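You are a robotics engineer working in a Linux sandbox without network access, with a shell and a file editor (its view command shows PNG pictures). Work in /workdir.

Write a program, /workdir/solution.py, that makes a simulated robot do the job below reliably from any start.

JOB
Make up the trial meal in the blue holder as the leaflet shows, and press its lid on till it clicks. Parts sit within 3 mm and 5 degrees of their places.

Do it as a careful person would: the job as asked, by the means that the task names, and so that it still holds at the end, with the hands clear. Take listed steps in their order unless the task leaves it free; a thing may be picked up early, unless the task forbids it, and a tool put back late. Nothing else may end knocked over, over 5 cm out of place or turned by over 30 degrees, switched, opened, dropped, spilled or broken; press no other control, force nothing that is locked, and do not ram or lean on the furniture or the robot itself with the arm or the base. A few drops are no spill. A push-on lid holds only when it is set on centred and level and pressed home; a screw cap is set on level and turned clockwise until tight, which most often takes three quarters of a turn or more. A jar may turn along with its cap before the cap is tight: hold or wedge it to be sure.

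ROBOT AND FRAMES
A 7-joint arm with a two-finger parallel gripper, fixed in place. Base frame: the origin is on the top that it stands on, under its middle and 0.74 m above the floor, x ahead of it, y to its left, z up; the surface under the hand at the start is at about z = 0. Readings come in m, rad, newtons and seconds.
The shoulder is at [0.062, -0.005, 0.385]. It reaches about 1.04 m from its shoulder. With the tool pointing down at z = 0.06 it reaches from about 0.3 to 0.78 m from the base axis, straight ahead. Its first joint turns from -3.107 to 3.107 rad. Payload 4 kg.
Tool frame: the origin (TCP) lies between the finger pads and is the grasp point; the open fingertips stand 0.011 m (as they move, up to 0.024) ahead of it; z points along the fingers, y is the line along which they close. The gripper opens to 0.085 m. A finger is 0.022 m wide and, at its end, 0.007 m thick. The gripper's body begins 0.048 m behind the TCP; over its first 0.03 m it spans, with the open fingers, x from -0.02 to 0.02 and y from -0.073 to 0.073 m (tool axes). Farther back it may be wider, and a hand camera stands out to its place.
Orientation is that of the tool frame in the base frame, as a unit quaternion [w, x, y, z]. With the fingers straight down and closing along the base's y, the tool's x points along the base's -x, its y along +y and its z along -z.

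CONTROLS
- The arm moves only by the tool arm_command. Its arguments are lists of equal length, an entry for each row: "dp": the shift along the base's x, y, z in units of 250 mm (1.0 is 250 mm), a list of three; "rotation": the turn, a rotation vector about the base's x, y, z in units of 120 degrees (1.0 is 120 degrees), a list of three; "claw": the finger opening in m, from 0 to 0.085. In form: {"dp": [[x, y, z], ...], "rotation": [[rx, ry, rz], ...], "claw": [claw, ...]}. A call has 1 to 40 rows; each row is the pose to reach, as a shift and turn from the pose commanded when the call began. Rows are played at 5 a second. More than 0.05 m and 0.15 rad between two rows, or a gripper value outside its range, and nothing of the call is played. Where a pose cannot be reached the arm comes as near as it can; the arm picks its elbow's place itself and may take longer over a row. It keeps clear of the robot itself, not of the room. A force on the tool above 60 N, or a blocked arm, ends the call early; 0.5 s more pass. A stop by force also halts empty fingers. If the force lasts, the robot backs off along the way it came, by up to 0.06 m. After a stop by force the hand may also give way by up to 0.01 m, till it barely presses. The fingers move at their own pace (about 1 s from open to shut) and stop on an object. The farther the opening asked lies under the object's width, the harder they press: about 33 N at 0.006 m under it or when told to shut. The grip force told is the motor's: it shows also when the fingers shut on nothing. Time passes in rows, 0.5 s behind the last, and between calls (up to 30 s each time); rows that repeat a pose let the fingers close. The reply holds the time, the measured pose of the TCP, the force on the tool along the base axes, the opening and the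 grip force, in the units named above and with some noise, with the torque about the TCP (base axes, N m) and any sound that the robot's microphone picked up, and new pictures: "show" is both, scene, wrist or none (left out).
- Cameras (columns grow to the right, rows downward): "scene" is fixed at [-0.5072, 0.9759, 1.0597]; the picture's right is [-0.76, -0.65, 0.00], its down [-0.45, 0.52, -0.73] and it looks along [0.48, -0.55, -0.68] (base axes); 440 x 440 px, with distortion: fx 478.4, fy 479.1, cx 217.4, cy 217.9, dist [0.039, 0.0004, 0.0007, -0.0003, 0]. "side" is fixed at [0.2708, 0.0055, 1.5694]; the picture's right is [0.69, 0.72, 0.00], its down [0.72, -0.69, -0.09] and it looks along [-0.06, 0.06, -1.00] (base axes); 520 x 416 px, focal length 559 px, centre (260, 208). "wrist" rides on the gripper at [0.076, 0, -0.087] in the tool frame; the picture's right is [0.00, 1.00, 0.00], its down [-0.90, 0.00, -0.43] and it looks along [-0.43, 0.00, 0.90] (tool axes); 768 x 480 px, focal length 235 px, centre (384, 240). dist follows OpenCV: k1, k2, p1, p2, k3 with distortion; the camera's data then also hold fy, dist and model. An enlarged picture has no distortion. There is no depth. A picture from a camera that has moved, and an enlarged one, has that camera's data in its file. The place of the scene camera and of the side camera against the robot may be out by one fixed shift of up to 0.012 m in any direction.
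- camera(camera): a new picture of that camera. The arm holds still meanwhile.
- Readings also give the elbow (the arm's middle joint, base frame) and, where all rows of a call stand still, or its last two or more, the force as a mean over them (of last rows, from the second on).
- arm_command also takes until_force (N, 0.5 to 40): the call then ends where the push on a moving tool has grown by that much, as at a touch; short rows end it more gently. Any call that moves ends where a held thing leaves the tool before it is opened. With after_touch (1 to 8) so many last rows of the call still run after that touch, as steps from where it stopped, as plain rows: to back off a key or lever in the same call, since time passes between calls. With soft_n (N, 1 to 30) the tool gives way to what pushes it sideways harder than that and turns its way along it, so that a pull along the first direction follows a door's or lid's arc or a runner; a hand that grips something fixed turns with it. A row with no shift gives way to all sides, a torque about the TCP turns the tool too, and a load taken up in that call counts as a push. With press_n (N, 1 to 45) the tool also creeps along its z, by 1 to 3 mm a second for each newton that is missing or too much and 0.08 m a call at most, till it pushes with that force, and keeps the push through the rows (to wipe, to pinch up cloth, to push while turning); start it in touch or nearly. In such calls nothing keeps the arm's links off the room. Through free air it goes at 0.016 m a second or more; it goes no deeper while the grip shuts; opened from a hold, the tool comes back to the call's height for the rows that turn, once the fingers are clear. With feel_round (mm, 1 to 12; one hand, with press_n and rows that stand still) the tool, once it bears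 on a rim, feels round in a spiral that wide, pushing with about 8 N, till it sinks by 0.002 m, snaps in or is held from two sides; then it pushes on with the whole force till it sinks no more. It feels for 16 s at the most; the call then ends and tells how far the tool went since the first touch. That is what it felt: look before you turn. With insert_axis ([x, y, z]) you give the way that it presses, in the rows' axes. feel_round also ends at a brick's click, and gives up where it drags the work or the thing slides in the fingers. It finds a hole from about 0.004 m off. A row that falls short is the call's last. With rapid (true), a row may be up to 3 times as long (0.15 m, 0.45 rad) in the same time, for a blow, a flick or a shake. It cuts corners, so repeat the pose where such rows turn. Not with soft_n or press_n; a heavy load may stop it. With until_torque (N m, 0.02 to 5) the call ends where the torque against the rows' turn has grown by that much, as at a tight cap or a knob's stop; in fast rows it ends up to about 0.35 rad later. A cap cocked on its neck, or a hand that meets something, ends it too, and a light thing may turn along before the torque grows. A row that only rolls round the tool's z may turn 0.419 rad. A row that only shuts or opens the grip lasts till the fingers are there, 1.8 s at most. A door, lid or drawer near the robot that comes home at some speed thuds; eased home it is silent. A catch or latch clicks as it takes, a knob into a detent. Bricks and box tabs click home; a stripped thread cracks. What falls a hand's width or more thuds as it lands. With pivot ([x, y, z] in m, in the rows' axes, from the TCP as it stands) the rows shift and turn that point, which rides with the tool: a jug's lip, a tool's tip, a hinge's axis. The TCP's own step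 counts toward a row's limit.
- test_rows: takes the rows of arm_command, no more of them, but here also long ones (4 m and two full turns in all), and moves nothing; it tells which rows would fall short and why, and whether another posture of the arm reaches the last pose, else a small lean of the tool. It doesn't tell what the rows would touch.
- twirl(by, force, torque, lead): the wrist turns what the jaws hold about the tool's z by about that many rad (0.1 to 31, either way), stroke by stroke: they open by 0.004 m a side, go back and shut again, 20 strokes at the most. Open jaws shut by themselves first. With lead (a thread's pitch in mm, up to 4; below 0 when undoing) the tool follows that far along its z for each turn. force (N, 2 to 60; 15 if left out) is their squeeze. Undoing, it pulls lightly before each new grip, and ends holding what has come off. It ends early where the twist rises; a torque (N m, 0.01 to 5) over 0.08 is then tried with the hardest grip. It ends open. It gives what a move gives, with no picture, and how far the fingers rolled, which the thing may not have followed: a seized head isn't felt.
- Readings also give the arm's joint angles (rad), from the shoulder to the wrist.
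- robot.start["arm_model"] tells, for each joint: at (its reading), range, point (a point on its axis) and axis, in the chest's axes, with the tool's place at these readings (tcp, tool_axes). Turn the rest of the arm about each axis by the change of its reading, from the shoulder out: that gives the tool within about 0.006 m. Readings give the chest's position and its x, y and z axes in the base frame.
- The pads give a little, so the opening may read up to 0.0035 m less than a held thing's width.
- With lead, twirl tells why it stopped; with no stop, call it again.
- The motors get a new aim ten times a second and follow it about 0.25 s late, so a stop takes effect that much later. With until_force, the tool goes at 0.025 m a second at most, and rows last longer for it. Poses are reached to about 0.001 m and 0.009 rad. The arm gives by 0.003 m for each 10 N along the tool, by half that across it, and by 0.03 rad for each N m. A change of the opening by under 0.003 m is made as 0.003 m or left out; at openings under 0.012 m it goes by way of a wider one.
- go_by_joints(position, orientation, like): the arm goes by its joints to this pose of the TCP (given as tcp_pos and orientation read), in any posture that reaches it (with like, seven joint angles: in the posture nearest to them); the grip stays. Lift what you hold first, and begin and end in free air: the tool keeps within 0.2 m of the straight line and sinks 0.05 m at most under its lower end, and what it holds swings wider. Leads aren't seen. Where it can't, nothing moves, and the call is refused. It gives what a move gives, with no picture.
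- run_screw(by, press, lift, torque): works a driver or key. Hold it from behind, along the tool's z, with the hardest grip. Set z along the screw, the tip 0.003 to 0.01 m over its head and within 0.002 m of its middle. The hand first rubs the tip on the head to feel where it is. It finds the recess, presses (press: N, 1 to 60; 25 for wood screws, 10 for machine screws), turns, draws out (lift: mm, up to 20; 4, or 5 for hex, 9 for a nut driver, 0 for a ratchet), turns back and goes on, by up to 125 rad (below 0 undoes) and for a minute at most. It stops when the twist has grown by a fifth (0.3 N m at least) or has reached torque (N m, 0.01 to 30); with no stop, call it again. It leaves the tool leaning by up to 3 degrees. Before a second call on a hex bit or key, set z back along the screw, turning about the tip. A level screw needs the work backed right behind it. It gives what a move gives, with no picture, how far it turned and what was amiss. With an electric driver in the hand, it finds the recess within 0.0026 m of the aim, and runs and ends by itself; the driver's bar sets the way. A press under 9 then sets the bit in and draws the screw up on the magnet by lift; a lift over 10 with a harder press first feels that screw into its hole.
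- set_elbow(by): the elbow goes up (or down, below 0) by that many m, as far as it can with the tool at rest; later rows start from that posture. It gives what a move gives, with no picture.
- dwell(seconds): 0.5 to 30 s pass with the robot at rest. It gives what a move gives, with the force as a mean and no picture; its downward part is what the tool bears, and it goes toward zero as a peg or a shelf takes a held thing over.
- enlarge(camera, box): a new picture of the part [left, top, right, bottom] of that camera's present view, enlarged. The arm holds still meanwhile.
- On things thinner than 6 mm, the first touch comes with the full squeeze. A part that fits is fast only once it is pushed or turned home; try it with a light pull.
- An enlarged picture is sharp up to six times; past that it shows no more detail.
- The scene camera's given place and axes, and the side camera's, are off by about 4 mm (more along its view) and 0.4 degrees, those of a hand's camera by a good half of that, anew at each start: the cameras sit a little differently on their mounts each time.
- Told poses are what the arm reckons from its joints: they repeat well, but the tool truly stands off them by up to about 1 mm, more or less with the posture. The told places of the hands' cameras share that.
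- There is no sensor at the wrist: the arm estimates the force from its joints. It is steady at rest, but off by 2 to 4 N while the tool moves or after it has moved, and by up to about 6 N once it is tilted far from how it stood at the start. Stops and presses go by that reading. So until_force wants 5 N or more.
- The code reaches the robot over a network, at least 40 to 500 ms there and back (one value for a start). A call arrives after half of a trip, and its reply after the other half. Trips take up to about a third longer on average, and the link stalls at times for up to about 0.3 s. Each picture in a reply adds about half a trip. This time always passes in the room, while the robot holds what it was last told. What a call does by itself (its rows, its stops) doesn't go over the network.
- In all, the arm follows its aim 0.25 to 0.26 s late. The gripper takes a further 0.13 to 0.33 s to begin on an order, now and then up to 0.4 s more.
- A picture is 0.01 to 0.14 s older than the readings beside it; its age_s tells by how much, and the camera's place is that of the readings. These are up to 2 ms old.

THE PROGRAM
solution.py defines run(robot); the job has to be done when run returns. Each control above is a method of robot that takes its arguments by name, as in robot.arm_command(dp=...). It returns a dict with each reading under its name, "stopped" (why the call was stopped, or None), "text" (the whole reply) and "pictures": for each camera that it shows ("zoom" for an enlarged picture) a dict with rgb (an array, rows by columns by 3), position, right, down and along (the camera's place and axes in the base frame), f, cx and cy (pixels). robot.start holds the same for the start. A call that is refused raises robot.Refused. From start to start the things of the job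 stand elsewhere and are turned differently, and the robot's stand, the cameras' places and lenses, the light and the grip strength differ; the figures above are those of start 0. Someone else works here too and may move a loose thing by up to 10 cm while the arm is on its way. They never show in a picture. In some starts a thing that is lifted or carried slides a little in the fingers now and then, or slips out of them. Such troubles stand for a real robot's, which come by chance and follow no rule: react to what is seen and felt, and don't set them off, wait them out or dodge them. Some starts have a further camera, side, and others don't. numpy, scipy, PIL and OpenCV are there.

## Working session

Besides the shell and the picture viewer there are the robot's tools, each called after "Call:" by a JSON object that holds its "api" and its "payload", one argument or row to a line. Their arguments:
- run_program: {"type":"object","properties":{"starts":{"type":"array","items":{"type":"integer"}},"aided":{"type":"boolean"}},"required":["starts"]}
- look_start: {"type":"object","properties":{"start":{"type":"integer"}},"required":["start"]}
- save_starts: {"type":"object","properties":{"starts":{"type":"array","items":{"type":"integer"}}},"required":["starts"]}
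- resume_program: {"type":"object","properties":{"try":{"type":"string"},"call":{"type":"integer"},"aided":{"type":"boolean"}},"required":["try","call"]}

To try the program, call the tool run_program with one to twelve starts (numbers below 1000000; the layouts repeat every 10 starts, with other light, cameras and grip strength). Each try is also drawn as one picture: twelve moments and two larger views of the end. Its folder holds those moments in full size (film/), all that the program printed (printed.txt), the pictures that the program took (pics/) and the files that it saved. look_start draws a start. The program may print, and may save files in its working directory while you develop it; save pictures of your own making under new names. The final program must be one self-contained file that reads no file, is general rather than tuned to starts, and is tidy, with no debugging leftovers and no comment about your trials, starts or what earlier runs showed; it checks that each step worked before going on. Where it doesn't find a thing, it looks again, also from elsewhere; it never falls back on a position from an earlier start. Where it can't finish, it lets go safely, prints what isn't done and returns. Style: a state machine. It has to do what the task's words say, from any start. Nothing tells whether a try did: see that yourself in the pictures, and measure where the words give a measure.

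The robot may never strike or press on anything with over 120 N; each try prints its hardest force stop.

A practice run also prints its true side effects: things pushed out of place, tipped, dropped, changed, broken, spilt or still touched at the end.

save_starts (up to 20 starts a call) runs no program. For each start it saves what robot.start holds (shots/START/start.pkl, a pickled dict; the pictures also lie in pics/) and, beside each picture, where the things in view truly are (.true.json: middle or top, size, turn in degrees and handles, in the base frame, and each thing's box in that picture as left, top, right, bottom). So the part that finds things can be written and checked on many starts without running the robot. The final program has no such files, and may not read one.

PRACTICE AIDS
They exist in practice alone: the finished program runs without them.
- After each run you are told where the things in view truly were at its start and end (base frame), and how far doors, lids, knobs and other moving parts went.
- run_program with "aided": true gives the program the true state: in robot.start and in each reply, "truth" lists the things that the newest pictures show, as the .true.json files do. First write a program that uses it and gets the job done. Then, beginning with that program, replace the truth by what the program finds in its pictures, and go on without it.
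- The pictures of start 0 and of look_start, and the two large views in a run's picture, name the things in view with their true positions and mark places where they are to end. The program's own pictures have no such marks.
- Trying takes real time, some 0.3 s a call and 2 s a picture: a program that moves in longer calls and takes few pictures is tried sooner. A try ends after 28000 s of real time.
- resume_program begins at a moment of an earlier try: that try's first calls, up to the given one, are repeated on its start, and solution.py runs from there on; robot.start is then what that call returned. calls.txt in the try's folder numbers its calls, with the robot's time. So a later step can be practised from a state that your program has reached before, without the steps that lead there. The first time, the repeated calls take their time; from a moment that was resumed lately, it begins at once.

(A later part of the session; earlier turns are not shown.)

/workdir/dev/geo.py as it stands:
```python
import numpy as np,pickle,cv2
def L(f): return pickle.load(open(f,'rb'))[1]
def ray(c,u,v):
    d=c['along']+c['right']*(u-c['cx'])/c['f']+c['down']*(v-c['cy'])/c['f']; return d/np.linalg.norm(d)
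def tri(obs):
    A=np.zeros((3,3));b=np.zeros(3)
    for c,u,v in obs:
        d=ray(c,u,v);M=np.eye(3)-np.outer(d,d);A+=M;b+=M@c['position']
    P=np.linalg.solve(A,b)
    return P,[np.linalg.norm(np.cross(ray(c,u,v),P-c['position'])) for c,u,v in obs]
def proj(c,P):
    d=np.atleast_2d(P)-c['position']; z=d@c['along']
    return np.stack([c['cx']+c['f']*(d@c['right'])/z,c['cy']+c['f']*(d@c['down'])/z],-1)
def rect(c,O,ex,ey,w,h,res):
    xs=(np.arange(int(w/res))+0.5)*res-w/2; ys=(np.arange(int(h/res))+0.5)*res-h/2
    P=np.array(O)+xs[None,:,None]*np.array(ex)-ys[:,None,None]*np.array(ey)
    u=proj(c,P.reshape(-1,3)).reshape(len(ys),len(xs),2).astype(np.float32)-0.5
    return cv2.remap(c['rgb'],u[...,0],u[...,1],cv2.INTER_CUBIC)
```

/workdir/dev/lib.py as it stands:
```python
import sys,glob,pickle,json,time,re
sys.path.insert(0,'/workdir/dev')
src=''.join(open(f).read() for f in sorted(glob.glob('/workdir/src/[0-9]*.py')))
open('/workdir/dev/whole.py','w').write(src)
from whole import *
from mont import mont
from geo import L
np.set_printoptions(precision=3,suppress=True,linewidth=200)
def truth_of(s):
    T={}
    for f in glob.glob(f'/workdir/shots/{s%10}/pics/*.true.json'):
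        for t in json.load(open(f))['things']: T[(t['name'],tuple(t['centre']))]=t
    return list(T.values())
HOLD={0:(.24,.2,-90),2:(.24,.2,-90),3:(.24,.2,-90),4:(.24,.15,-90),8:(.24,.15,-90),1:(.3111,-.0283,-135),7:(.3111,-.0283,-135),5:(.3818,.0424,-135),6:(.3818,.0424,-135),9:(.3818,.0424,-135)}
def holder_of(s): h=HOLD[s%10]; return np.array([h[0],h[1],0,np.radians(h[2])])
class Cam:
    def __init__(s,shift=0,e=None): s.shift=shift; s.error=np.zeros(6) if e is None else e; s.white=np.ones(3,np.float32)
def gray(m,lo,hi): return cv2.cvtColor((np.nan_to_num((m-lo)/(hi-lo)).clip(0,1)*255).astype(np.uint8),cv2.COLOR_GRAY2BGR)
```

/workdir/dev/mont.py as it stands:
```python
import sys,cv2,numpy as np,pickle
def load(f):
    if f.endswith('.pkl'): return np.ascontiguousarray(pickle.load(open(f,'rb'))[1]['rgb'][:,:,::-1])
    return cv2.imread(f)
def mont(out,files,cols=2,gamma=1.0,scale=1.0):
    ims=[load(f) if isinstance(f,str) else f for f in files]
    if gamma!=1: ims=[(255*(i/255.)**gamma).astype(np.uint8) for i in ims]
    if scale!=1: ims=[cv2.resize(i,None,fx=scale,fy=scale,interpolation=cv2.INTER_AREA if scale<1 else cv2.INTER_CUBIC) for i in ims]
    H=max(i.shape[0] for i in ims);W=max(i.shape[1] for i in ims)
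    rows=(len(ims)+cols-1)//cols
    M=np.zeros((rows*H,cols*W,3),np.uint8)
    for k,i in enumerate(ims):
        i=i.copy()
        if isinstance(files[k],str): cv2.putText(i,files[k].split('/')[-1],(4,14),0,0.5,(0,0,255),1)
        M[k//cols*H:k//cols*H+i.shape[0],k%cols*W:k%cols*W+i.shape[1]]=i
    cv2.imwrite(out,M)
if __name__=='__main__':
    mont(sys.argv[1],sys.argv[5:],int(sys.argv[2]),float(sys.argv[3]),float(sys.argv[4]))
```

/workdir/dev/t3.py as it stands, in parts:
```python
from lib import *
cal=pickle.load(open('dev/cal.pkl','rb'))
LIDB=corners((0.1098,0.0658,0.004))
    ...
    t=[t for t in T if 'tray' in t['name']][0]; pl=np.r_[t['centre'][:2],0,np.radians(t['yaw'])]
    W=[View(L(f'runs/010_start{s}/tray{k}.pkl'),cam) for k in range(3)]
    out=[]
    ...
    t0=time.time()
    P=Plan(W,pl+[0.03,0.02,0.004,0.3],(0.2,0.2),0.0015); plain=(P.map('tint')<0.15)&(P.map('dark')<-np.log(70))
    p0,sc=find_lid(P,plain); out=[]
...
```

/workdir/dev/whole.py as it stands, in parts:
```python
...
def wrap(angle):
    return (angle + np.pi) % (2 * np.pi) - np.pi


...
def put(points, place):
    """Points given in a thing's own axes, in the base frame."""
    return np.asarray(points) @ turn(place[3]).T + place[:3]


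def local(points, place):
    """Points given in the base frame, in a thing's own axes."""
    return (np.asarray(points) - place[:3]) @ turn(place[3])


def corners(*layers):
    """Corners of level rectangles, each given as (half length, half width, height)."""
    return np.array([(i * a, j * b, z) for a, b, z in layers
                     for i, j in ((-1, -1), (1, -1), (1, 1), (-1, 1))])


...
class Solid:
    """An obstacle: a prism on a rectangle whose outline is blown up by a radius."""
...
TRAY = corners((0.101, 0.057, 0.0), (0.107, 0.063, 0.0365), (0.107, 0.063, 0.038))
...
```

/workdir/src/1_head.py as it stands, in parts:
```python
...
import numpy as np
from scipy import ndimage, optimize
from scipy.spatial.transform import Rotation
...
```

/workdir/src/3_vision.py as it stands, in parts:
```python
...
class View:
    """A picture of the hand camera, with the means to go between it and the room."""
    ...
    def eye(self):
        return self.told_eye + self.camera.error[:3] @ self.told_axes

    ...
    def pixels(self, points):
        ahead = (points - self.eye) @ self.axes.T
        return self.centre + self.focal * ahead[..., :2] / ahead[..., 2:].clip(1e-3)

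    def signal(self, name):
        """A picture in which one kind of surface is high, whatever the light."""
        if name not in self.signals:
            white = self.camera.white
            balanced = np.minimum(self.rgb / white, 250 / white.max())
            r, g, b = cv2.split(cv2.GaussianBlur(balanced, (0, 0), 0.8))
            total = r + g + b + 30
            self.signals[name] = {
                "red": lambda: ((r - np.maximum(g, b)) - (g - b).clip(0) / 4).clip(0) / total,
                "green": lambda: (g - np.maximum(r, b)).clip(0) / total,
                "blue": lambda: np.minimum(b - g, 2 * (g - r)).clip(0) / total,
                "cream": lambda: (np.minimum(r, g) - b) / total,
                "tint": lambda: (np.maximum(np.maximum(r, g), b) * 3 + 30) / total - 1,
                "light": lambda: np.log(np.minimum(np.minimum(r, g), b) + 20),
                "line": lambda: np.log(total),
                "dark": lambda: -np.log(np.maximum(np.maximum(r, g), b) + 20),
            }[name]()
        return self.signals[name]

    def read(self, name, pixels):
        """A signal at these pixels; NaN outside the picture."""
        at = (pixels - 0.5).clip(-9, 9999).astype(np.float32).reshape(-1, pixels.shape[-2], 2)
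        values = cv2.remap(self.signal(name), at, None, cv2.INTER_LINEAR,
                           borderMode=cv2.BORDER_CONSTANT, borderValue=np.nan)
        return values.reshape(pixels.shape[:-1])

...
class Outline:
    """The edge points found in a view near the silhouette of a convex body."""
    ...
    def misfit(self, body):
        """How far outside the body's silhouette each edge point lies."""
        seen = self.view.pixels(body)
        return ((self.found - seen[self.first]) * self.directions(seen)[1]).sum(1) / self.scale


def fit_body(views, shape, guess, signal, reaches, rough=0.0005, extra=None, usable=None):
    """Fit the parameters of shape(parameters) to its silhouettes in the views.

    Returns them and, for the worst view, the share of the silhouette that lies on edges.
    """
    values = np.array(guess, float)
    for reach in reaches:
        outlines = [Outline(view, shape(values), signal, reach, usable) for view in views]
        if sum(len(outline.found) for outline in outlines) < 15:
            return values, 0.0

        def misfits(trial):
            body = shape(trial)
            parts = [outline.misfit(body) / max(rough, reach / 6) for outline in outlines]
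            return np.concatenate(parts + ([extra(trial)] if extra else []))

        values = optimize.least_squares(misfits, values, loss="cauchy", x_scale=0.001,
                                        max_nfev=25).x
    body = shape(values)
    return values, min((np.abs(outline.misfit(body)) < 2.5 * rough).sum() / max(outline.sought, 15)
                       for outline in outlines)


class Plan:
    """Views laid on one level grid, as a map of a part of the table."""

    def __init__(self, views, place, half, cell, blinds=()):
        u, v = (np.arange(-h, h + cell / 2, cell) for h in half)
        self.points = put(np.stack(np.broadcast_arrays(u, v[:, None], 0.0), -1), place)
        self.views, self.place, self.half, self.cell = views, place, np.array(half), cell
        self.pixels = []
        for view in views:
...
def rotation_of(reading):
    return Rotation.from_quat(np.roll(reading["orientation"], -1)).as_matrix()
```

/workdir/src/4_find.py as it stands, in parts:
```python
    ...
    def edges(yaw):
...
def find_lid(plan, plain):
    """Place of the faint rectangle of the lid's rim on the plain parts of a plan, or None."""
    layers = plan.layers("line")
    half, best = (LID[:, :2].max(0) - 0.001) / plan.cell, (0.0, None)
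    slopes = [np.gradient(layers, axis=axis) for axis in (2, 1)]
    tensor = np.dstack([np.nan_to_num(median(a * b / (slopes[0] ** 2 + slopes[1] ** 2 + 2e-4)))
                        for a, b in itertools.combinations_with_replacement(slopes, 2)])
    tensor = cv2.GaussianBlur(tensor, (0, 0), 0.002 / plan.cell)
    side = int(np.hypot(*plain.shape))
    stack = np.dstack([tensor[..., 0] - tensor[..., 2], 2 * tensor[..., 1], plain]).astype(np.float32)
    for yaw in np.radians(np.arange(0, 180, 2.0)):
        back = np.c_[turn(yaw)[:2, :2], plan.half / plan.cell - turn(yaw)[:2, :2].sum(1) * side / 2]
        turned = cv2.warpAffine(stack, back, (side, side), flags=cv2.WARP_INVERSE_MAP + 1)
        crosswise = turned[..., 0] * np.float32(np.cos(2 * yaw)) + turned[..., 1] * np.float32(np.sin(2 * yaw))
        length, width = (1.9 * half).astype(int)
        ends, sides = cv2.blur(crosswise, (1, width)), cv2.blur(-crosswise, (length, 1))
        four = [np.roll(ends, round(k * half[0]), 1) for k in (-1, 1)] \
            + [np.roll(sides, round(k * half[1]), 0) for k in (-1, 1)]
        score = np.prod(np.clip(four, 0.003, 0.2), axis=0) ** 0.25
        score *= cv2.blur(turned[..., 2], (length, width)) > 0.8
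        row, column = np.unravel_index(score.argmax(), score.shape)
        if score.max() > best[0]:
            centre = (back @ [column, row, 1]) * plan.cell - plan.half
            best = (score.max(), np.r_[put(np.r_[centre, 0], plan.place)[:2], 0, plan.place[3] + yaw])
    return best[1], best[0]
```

```bash
cd /workdir/src; python3 - <<'E'
s=open('3_vision.py').read()
a=s.index('def fit_body'); b=s.index('class Plan')
s=s[:a]+'''def fit_body(views, shape, guess, signal, reaches, rough=0.0005, prior=None, usable=None):
    """Fit the parameters of shape(parameters) to its silhouettes in the views.

    The edges are sought anew within each of the reaches.  prior(parameters) may give further
    misfits, in standard deviations.  Returns the parameters and, for the worst view, the share
    of the silhouette that lies on edges.
    """
    values = np.array(guess, float)

    def misfits(trial):
        body = shape(trial)
        return np.concatenate([outline.misfit(body) / rough for outline in outlines]
                              + [prior(trial) if prior else [], (trial - guess) / 0.02])

    for reach in reaches:
        outlines = [Outline(view, shape(values), signal, reach, usable) for view in views]
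        count = sum(len(outline.found) for outline in outlines)
        if count < 15:
            return values, 0.0
        for tolerance in np.geomspace(max(1.0, reach / rough), 1.0, 6):
            now = misfits(values)
            slopes = np.array([misfits(values + step) - now
                               for step in np.eye(len(values)) * 1e-5]).T / 1e-5
            weights = np.ones(len(now))
            weights[:count] = 1 / (1 + (now[:count] / (2 * tolerance)) ** 2)
            values = values - np.linalg.lstsq(slopes * weights[:, None], now * weights)[0]
    body = shape(values)
    return values, min((np.abs(outline.misfit(body)) < 2.5 * rough).sum() / max(outline.sought, 15)
                       for outline in outlines)


'''+s[b:]
open('3_vision.py','w').write(s)
s=open('4_find.py').read()
s=s.replace("score = np.prod(np.clip(four, 0.003, 0.2), axis=0) ** 0.25","score = np.prod(np.clip(four, 0.003, None), axis=0) ** 0.25")
open('4_find.py','w').write(s)
E
sed -i 's/from scipy import ndimage, optimize/from scipy import ndimage/' 1_head.py; cd /workdir; python3 dev/t3.py
```

```text
20 [0.916 1.031 1.057] leaflet [0.011 0.241 0.   ] 7.0 0.9
   tray [-0.5  0.5] -0.3 f0.93 r16.4 | [-0.4  0.5] -0.3 f1.00 r37.8 | [-0.5  0.3] -0.2 f0.93 r12.4 | [-0.6  0.6] -0.3 f1.00 r13.1
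   lid [-0.3 -0.9] 0.582 [0.2 0.3] 0.5 f0.96 | [ 0.3 -0.4] 0.4 f0.98 | [-0.7  0.5] 0.4 f1.00 | [0.8 0.7] 0.7 f1.00 0.8
21 [0.952 1.004 1.039] leaflet [-0.024  0.224  0.   ] 5.0 0.9
   tray [0.4 0.6] 0.3 f0.99 r52.2 | [0.3 0.8] 0.3 f0.99 r41.8 | [0.5 0.7] 0.3 f1.00 r76.6 | [0.3 0.4] 0.3 f1.00 r52.6
   lid [ 0.7 -0.8] 0.618 [ 0.8 -0. ] 0.7 f0.89 | [0.2 0.1] 0.6 f0.90 | [1.2 0.2] 0.5 f0.91 | [ 1.2 -0.4] 0.8 f0.91 0.8
22 [0.891 1.033 1.08 ] leaflet [0.002 0.233 0.   ] -7.0 0.8
   tray [0.2 0.5] 0.3 f0.94 r52.4 | [0.5 0.6] 0.3 f1.00 r53.8 | [0.1 0.3] 0.4 f0.94 r44.1 | [0.2 0.6] 0.3 f1.00 r73.9
   lid [ 0.1 -0.8] 0.615 [ 0.3 -0.1] 0.4 f0.92 | [ 0.6 -0.9] 0.2 f0.95 | [-0.6 -0. ] 0.4 f0.99 | [0.9 0.4] 0.5 f1.00 0.8
23 [0.923 1.005 1.072] leaflet [-0.08   0.243  0.   ] -11.0 0.8
   tray [0.8 1.2] 0.6 f0.97 r46.7 | [1.  1.5] 0.6 f0.97 r39.6 | [0.9 1. ] 0.7 f0.98 r40.6 | [0.7 1. ] 0.6 f1.00 r58.9
   lid [ 0.8 -0.3] 0.622 [ 1.5 -0.1] 0.4 f0.79 | [ 2.  -0.6] 0.3 f0.98 | [-0.3  0. ] 0.4 f0.96 | [1.8 0.5] 0.8 f1.00 0.8
24 [0.907 1.051 1.046] leaflet [-0.016  0.23   0.   ] 5.0 0.7
   tray [ 0.9 -3.1] 2.8 f0.44 r34.2 | [ 2.4 -2.9] 3.2 f0.57 r26.4 | [-0.2 -3.8] 3.0 f0.45 r27.3 | [-0.6  0.2] 0.3 f1.00 r57.8
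   lid [-1.   0.8] 0.628 [-1.1  0.4] 0.9 f0.95 | [-1.4  0. ] 0.7 f0.96 | [-2.1  0.3] 0.9 f0.98 | [0.2 0.9] 0.8 f0.97 0.6
25 [0.898 1.028 1.078] leaflet [0.072 0.236 0.   ] -11.0 0.6
   tray [ 0.2 -0.4] -0.2 f0.97 r53.0 | [ 0.2 -0.6] -0.2 f0.97 r47.9 | [ 0.1 -0.5] -0.2 f1.00 r40.3 | [ 0.3 -0.1] -0.2 f1.00 r98.9
   lid [-0.3  0.8] 0.646 [-0.3  0.3] -0.1 f0.86 | [-0.3 -0.3] -0.2 f1.00 | [-0.9  0.7] -0.2 f0.97 | [0.5 0.7] 0.1 f0.99 0.6
26 [0.918 1.028 1.057] leaflet [0.063 0.23  0.   ] -5.0 0.6
   tray [-0.7 -0. ] 0.4 f0.83 r74.3 | [-0.8 -0.2] 0.4 f1.00 r64.2 | [-0.5 -0.4] 0.3 f0.83 r62.4 | [-0.6  0.4] 0.3 f1.00 r97.8
   lid [0.9 0.3] 0.645 [0.2 0.2] -0.1 f0.82 | [ 0.3 -0.4] -0.4 f0.82 | [-0.6  0.9] -0.2 f0.94 | [0.7 0.5] 0.1 f0.94 0.6
27 [0.935 1.027 1.04 ] leaflet [-0.02   0.207  0.   ] 5.0 0.7
   tray [-0.2  0.9] 0.6 f1.00 r44.0 | [-0.3  0.6] 0.5 f1.00 r32.0 | [-0.4  0.8] 0.6 f1.00 r48.7 | [-0.   1.2] 0.5 f1.00 r53.9
   lid [-0.8  0.2] 0.613 [-0.4  1.2] 0.5 f0.79 | [-0.8  0.6] 0.4 f0.81 | [-0.5  1.8] 0.3 f0.85 | [0.7 0.9] 0.8 f0.90 0.8
28 [0.903 1.045 1.057] leaflet [-0.048  0.216  0.   ] -6.0 0.8
   tray [-1.   0.2] -0.2 f0.94 r65.6 | [-1.  -0.3] -0.2 f1.00 r46.4 | [-0.8  0.3] -0.2 f0.94 r54.2 | [-1.   0.5] -0.2 f1.00 r154.2
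   lid [0.6 2.1] 0.445 [1.2 1.6] -0.3 f0.73 | [0.8 1.1] -0.2 f0.82 | [0.7 1.7] -0.2 f0.82 | [2.  1.9] -0.4 f0.91 0.8
29 [0.938 1.023 1.042] leaflet [-0.053  0.226  0.   ] -4.0 0.9
   tray [-0.1  0.2] 0.6 f0.93 r40.4 | [0.1 0.1] 0.6 f1.00 r41.0 | [-0.3  0.3] 0.6 f0.93 r34.3 | [-0.1  0.4] 0.5 f1.00 r50.9
   lid [-0.4  0.3] 0.634 [0.3 0.1] 0.8 f0.93 | [ 0.5 -0.9] 0.6 f0.96 | [-0.7  0.9] 0.9 f0.99 | [1.  0.5] 0.9 f0.98 0.9
```

```bash
cd /workdir; cat >> dev/lib.py <<'E'
def draw(v,body,sig=None,reach=0.003,usable=None,gamma=0.8):
    im=np.ascontiguousarray((255*(np.nan_to_num(v.rgb)/255)**gamma)[...,::-1].astype(np.uint8))
    h=cv2.convexHull((v.pixels(body)*8-4).astype(np.int32)); cv2.polylines(im,[h],True,(0,255,255),1,cv2.LINE_AA,3)
    if sig:
        for p in Outline(v,body,sig,reach,usable).found: cv2.circle(im,tuple((p*8-4).astype(int)),12,(255,0,255),-1,cv2.LINE_AA,3)
    return im
E
cat > dev/t4.py <<'E'
from lib import *
cal=pickle.load(open('dev/cal.pkl','rb'))
s=24; cam=Cam(cal[s][0],cal[s][1][3:9]);T=truth_of(s)
t=[t for t in T if 'tray' in t['name']][0]; pl=np.r_[t['centre'][:2],0,np.radians(t['yaw'])]
W=[View(L(f'runs/010_start{s}/tray{k}.pkl'),cam) for k in range(3)]
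mont('v/a.png',[draw(v,put(TRAY,pl+[0.006,-0.005,0,0.05]),'dark',0.015) for v in W[:2]],2)
E
python3 dev/t4.py
```

```text
(no output)
```

View /workdir/v/a.png

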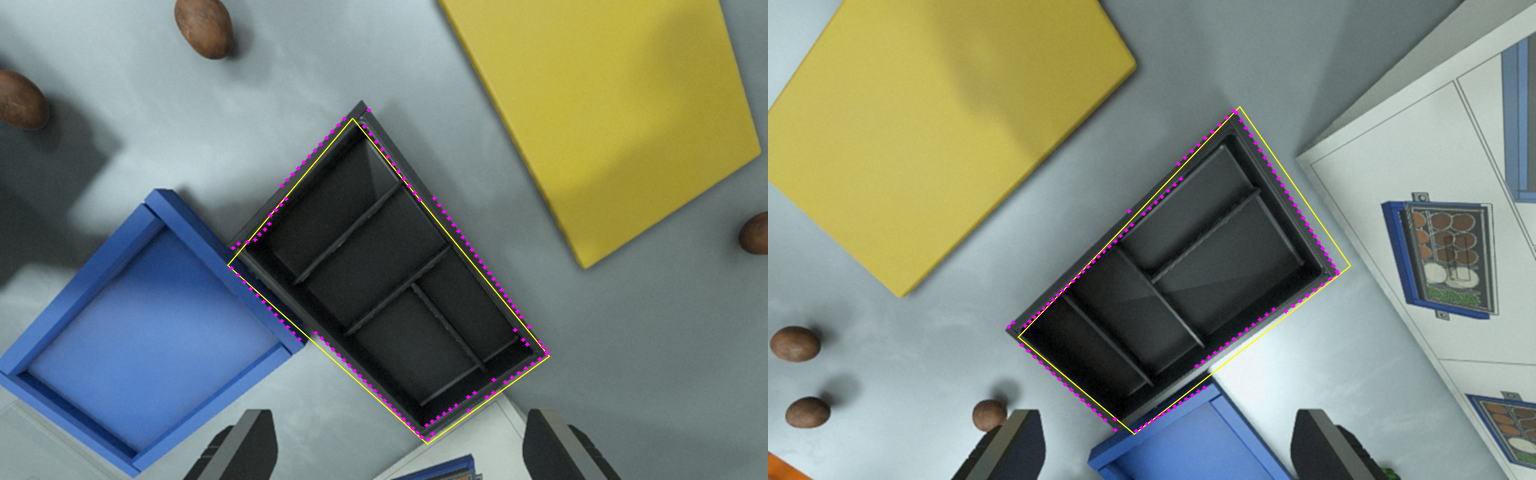

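```bash
cd /workdir/src; python3 - <<'E'
s=open('3_vision.py').read()
s=s.replace('''-np.log(np.maximum(np.maximum(r, g), b) + 20)''','''1 - np.maximum(np.maximum(r, g), b) / 255''')
open('3_vision.py','w').write(s)
E
cat > 5_motion.py <<'E'
# ------------------------------------------------------------------------------------- motion

SHOULDER = np.array([0.06, 0.0, 0.385])
UPPER_ARM, FOREARM, HAND_LENGTH = 0.4208, 0.3143, 0.3095
OPEN = 0.085
STAND = corners((0.11, 0.17, 0.07), (0.11, 0.17, 0.10)) + [0.01, 0.04, 0]
ROBOT = [Solid((0.01, 0.04, 0.085), (0.11, 0.17, 0.021), radius=0.006),     # plate of the stand
         Solid((0.01, 0.0, 0.0), (0, 0, 0.07), radius=0.115),               # its pedestal
         Solid((0.06, 0.0, 0.2), (0, 0, 0.25), radius=0.07),                # the arm's foot
         Solid((-0.045, 0.175, 0.5), (0, 0, 0.4), radius=0.045)]            # the mast


class Trouble(Exception):
    """A step did not go as it should."""


def tip(width):
    """How far the fingertips stand ahead of the TCP at this opening."""
    return np.sqrt(0.05715 ** 2 - (width / 2 - 0.006) ** 2) - 0.03315


def hand_balls(width):
    """Balls (x, y, z, radius) in tool axes that stand for the hand at this opening."""
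    pad, end = width / 2, tip(width)
    finger = [(x, pad + y, end - z, 0.0) for x in np.linspace(-0.011, 0.011, 7)
              for y, z in ((0, 0), (0.0065, 0), (0.0132, 0.010), (0.0132, 0.020))]
    side = finger + [(0, pad + 0.008, end - 0.028, 0.012), (0, pad + 0.020, end - 0.046, 0.016),
                     (0, pad / 2 + 0.036, -0.052, 0.020), (0, 0.050, -0.076, 0.022),
                     (0, 0.018, -0.068, 0.022), (0.045, 0.022, -0.157, 0.038)]
    middle = [(0, 0, -0.112, 0.042), (-0.030, 0, -0.102, 0.030), (0.082, 0, -0.092, 0.021),
              (0.066, 0, -0.120, 0.028), (0, 0, -0.17, 0.05), (0, 0, -0.23, 0.05),
              (0, 0, -0.30, 0.058)]
    return np.array(side + [(x, -y, z, r) for x, y, z, r in side] + middle)


def hand_axes(poses):
    """The tool's axes, as columns, at these poses."""
    heading, lean = np.asarray(poses)[..., 3], np.asarray(poses)[..., 4]
    ch, sh, cl, sl = np.cos(heading), np.sin(heading), np.cos(lean), np.sin(lean)
    rows = ((ch * cl, sh, -ch * sl), (sh * cl, -ch, -sh * sl), (-sl, 0 * sl, -cl))
    return np.stack([np.stack(row, -1) for row in rows], -2)


def polar(poses):
    """Poses as bearing and distance from the arm's axis, height, roll against the bearing, lean."""
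    x, y, z, heading, lean = np.moveaxis(np.asarray(poses), -1, 0)
    bearing = np.arctan2(y, x - SHOULDER[0])
    return np.stack([bearing, np.hypot(y, x - SHOULDER[0]), z, wrap(heading - bearing), lean], -1)


def unpolar(states):
    bearing, distance, z, roll, lean = np.moveaxis(np.asarray(states), -1, 0)
    return np.stack([SHOULDER[0] + distance * np.cos(bearing), distance * np.sin(bearing), z,
                     bearing + roll, lean], -1)


def poses_with(tool_point, targets, headings, leans):
    """All poses, for the given headings and leans, that bring a tool point to a target."""
    targets = np.reshape(targets, (-1, 3))
    which, heading, lean = (a.ravel() for a in np.meshgrid(range(len(targets)), headings, leans))
    poses = np.c_[targets[which], heading, lean]
    poses[:, :3] -= hand_axes(poses) @ tool_point
    return poses


def raised(poses, by):
    return poses + np.multiply.outer(by, [0, 0, 1, 0, 0])


def posture(poses):
    """Joint angles for these poses with the elbow upright (rough, where the hand leans aside)."""
    fingers = hand_axes(poses)[..., 2]
    x, y, z = np.moveaxis(poses[..., :3] - HAND_LENGTH * fingers - SHOULDER, -1, 0)
    bearing, span = np.arctan2(y, x), np.sqrt(x * x + y * y + z * z)
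    elbow = np.arccos(((span ** 2 - UPPER_ARM ** 2 - FOREARM ** 2)
                       / (2 * UPPER_ARM * FOREARM)).clip(-1, 1))
    shoulder = np.arccos(z / span) - np.arctan2(FOREARM * np.sin(elbow),
                                                UPPER_ARM + FOREARM * np.cos(elbow))
    outward = fingers[..., 0] * np.cos(bearing) + fingers[..., 1] * np.sin(bearing)
    wrist = np.pi / 2 + np.arctan2(-fingers[..., 2], outward) - shoulder - elbow
    zero = 0 * bearing
    return np.stack([bearing, shoulder, zero, elbow, zero, wrist, wrap(poses[..., 3] - bearing)], -1)


def reachable(poses, spare=0.0):
    """Whether the arm gets to these poses, with so many radians to spare at its joints."""
    _, _, _, elbow, _, wrist, roll = np.moveaxis(posture(poses), -1, 0)
    return ((elbow > 0.22 + 2 * spare) & (elbow < 2.51 - spare) & (np.abs(wrist) < 2.0 - spare)
            & (np.maximum(np.abs(roll), np.abs(polar(poses)[..., 3])) < 2.8 - spare))


def clearance(poses, balls, solids):
    """Least distance of the balls, riding with the tool, from the table and the solids."""
    points = poses[..., None, :3] + balls[:, :3] @ np.swapaxes(hand_axes(poses), -1, -2)
    gaps = points[..., 2] - balls[:, 3]
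    lowest = gaps.reshape(-1, len(balls)).min(0)
    for solid in solids:
        top = solid.centre[2] + np.abs(solid.axes[2]) @ solid.half + solid.radius * (solid.axes[2, 2] < 1)
        low = lowest < top + 0.02
        gaps[..., low] = np.minimum(gaps[..., low],
                                    solid.distance(points[..., low, :]) - balls[low, 3])
    return gaps.min(-1)


def rows_through(stations, step=0.036):
    """Poses a row apart along polar stations, with a gentle start and stop."""
    stations = np.array(stations)
    legs = np.diff(stations, axis=0)
    sweep = legs[:, 0] * np.maximum(stations[1:, 1], stations[:-1, 1])
    shifts = np.linalg.norm([sweep, legs[:, 1], legs[:, 2]], axis=0) / step
    turns = np.maximum(np.hypot(legs[:, 0] + legs[:, 3], legs[:, 4]), np.abs(legs[:, 0])) / 0.125
    marks = np.r_[0, np.cumsum(np.maximum(shifts, turns) + 1e-6)]
    count = np.arange(1, np.ceil(marks[-1]) + 3)
    pace = np.minimum(np.minimum(count, count[::-1]) / 3 + 0.1, 1).cumsum()
    return unpolar(np.array([np.interp(pace / pace[-1] * marks[-1], marks, column)
                             for column in stations.T]).T)


def route(start, goal, balls, solids):
    """Rows of the shortest way found from start to goal that keeps the balls off the solids."""
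    a, b = polar(start), polar(goal)
    needed = min(0.004, clearance(np.array([start, goal]), balls, solids).min() - 0.001)
    ways = [[a, b]]
    for distance, rise in itertools.product((None, 0.3, 0.38, 0.48), (0, 0.05, 0.12, 0.22, 0.32)):
        def via(state, roll=None):
            return np.array([state[0], distance or state[1], max(state[2], min(a[2], b[2]) + rise),
                             state[3] if roll is None else roll, state[4]])

        ways += [[a, via(a), b], [a, via(b), b], [a, via((a + b) / 2), b], [a, via(a), via(b), b],
                 [a, via(a, b[3]), b], [a, via(b, a[3]), b], [a, via(a), via(b, a[3]), via(b), b],
                 [a, via(a), via(a, b[3]), via(b), b]]
    for way in sorted(ways, key=lambda way: len(rows_through(way, 0.02))
                      + 60 * max(state[2] for state in way) + len(way)):
        rows = rows_through(way, 0.015)
        if (reachable(rows) | ~reachable(start)).all() \
                and clearance(rows, balls, solids).min() >= needed:
            return rows_through(way)
    raise Trouble("no free way for the hand")


class Arm:
    """Plays poses as rows, and keeps track of the pose that is commanded."""

    def __init__(self, robot):
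        self.robot, self.claw, self.reading = robot, OPEN, robot.start
        self.take_measured()

    def take_measured(self):
        self.at, self.axes = self.tcp, rotation_of(self.reading)

    @property
    def tcp(self):
        return np.array(self.reading["tcp_pos"])

    @property
    def pose(self):
        heading = np.arctan2(self.axes[0, 1], -self.axes[1, 1])
        return np.r_[self.at, heading, np.arcsin(-self.axes[2, 0])]

    def play(self, poses, **options):
        """Play the poses; returns why the robot stopped early, or None."""
        poses = np.array(poses)
        while len(poses):
            axes = hand_axes(poses[:40])
            turns = Rotation.from_matrix(axes @ self.axes.T).as_rotvec()
            count = np.r_[np.linalg.norm(turns, axis=1) > 2.8, True].argmax()
            self.reading = self.robot.arm_command(
                dp=((poses[:count, :3] - self.at) / 0.25).tolist(),
                rotation=(turns[:count] / np.radians(120)).tolist(),
                claw=[float(self.claw)] * count, **options)
            self.at, self.axes, poses = poses[count - 1, :3], axes[count - 1], poses[count:]
            if self.reading["stopped"] or "out of reach" in self.reading["text"]:
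                self.take_measured()
                return self.reading["stopped"] or "out of reach"
        return None

    def follow(self, rows, exact=False):
        """Play rows through free air, and make sure that the hand has got to the last."""
        goal = rows[-1]
        for _ in range(3):
            stopped = self.play(list(rows) + [goal])
            if stopped:
                raise Trouble(stopped)
            turned = Rotation.from_matrix(rotation_of(self.reading) @ self.axes.T).magnitude()
            miss = max(np.linalg.norm(self.tcp - self.at), turned / 15)
            if miss < (0.0006 if exact else 0.002):
                return
            self.play([goal])
            self.take_measured()
            rows = self.line(goal)
        if miss > 0.003:
            raise Trouble("the hand does not get to its pose")

    def line(self, goal, step=0.02):
        return rows_through([polar(self.pose), polar(goal)], step)

    def rise(self, by):
        self.follow(self.line(raised(self.pose, by)))

    def touch(self, goal, force=6.0, step=0.005):
        """Go to the goal slowly; returns whether the hand met something on the way."""
        start = self.pose
        count = int(np.linalg.norm(goal[:3] - start[:3]) / step) + 1
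        change = np.r_[goal[:3] - start[:3], wrap(goal[3:] - start[3:])]
        stopped = self.play([start + change * k / count for k in range(1, count + 1)],
                            until_force=force)
        if stopped and "left the tool" in stopped:
            raise Trouble(stopped)
        return bool(stopped)

    def grip(self, width):
        """Drive the fingers to this opening; returns the opening and the force they then have."""
        self.claw = width
        for _ in range(3):
            if not self.play([self.pose] * 3):
                break
        return self.reading["gripper_width"], self.reading["grip_force"]

    def straighten(self):
        """Bring the elbow back upright, with the hand where it is."""
        pose = self.pose
        quaternion = np.roll(Rotation.from_matrix(hand_axes(pose)).as_quat(), 1)
        try:
            self.reading = self.robot.go_by_joints(position=pose[:3].tolist(),
                                                   orientation=quaternion.tolist(),
                                                   like=posture(pose).tolist())
        except self.robot.Refused:
            return
        self.take_measured()


E
cd /workdir; sed -i "s/(P.map('dark')<-np.log(70))/(P.map('dark')<0.8)/" dev/t3.py; python3 dev/t3.py | grep tray; python3 - <<'E'
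import sys; sys.path.insert(0,'dev')
from lib import *
for p,q in (([0.3281,0.2681,0.5163,np.radians(45),np.radians(-15)],[0.674, -0.035, -0.103, 1.574, -0.007, 1.339, 0.012]),([0.252,0.201,0.2,np.arctan2(.201,.192),0],[0.745, 0.314, -0.072, 2.328, 0.047, 0.504, -0.049]),([0.252,0.201,0.2,np.arctan2(.201,.192)-np.pi/2,0],[1.075, 0.311, 0.339, 2.346, -0.218, 0.51, -1.321])):
    print(posture(np.array(p)),q)
t=time.time(); r=route(np.array([0.7,0.3,0.07,0.4,0]),np.array([0.3,0.2,0.07,0.7,0.1]),hand_balls(0.04),ROBOT); print(len(r),time.time()-t, np.linalg.norm(np.diff(r[:,:3],axis=0),axis=1))
E
```

```text
   tray [-0.5  0.5] -0.3 f0.92 r16.5 | [-0.5  0.5] -0.3 f1.00 r39.1 | [-0.4  0.4] -0.3 f0.92 r12.6 | [-0.6  0.6] -0.3 f1.00 r13.4
   tray [0.4 0.6] 0.3 f0.99 r52.1 | [0.2 0.8] 0.3 f0.99 r43.3 | [0.6 0.7] 0.3 f1.00 r75.6 | [0.4 0.3] 0.3 f1.00 r56.6
   tray [0.3 0.5] 0.3 f0.93 r51.9 | [0.4 0.6] 0.3 f1.00 r52.7 | [0.1 0.3] 0.4 f0.93 r43.3 | [0.2 0.5] 0.3 f1.00 r79.5
   tray [0.8 1.2] 0.6 f0.97 r45.3 | [0.9 1.5] 0.6 f0.97 r40.8 | [0.9 1.1] 0.7 f0.98 r44.4 | [0.8 0.9] 0.6 f1.00 r58.9
   tray [-0.5  0.2] 0.2 f0.84 r43.5 | [ 2.4 -2.4] 3.1 f0.55 r31.4 | [-0.5  0.2] 0.3 f0.88 r42.1 | [-0.5  0.1] 0.2 f1.00 r57.7
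   tray [ 0.2 -0.4] -0.2 f0.97 r53.8 | [ 0.2 -0.5] -0.2 f0.97 r47.0 | [ 0.2 -0.5] -0.2 f1.00 r39.9 | [ 0.3 -0.2] -0.2 f1.00 r87.7
   tray [-0.6  0. ] 0.4 f0.83 r72.9 | [-0.8 -0.1] 0.4 f1.00 r67.4 | [-0.4 -0.4] 0.3 f0.82 r60.0 | [-0.6  0.4] 0.3 f1.00 r111.6
   tray [-0.2  0.8] 0.6 f1.00 r43.6 | [-0.3  0.6] 0.5 f1.00 r32.1 | [-0.3  0.8] 0.6 f1.00 r46.4 | [-0.   1.1] 0.5 f1.00 r57.1
   tray [-1.   0.2] -0.2 f0.97 r65.6 | [-1.1 -0.3] -0.2 f1.00 r46.0 | [-0.8  0.4] -0.2 f0.97 r55.0 | [-1.   0.4] -0.2 f1.00 r157.7
   tray [-0.1  0.2] 0.6 f0.92 r40.5 | [0.  0.1] 0.6 f1.00 r39.0 | [-0.2  0.3] 0.5 f0.91 r34.5 | [-0.1  0.3] 0.5 f1.00 r54.3
[ 0.785 -0.036  0.     1.576  0.     1.34   0.   ] [0.674, -0.035, -0.103, 1.574, -0.007, 1.339, 0.012]
[0.808 0.309 0.    2.335 0.    0.497 0.   ] [0.745, 0.314, -0.072, 2.328, 0.047, 0.504, -0.049]
[ 0.808  0.309  0.     2.335  0.     0.497 -1.571] [1.075, 0.311, 0.339, 2.346, -0.218, 0.51, -1.321]
15 0.02115917205810547 [0.025 0.032 0.032 0.032 0.031 0.031 0.031 0.031 0.031 0.031 0.03  0.03  0.023 0.013]
```

```bash
cd /workdir; python3 - <<'E'
import sys; sys.path.insert(0,'dev')
from lib import *
for s in range(10):
    H=holder_of(s)
    print(s,[(t['name'][:9],local(np.array(t['centre']),H)[:2].round(3).tolist(),round(np.degrees(wrap(np.radians(t['yaw'])-H[3])))) for t in truth_of(s) if 'lid' in t['name'] or 'tray' in t['name']], sorted({t['name'] for t in truth_of(s)}) if s==0 else '')
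print({k:v for k,v in json.load(open(glob.glob('shots/0/pics/*scene.true.json')[0])).items() if k!='things'})
E
```

```text
0 [('four-part', [-0.223, -0.041], 91), ('clear lid', [0.22, 0.06], 90)] ['clear lid', 'four-part tray', 'frozen meatball', 'gravy pellet', 'pea portion', 'rice portion']
1 [('four-part', [-0.233, 0.033], -94), ('clear lid', [0.23, 0.02], 90)] 
2 [('four-part', [-0.246, 0.046], -92), ('clear lid', [0.239, 0.052], 87)] 
3 [('four-part', [-0.226, 0.074], -88), ('clear lid', [0.232, 0.065], 89)] 
4 [('four-part', [-0.203, 0.087], -87), ('clear lid', [0.225, 0.054], 84)] 
5 [('four-part', [-0.216, -0.058], -88), ('clear lid', [0.232, 0.065], 89)] 
6 [('four-part', [-0.206, -0.015], -91), ('clear lid', [0.213, 0.079], 96)] 
7 [('four-part', [-0.228, 0.048], -94), ('clear lid', [0.225, 0.034], 92)] 
8 [('four-part', [-0.226, 0.04], -89), ('clear lid', [0.217, 0.05], 86)] 
9 [('four-part', [-0.232, 0.053], -91), ('clear lid', [0.236, 0.065], 90)] 
{'time_s': 0.0}
```

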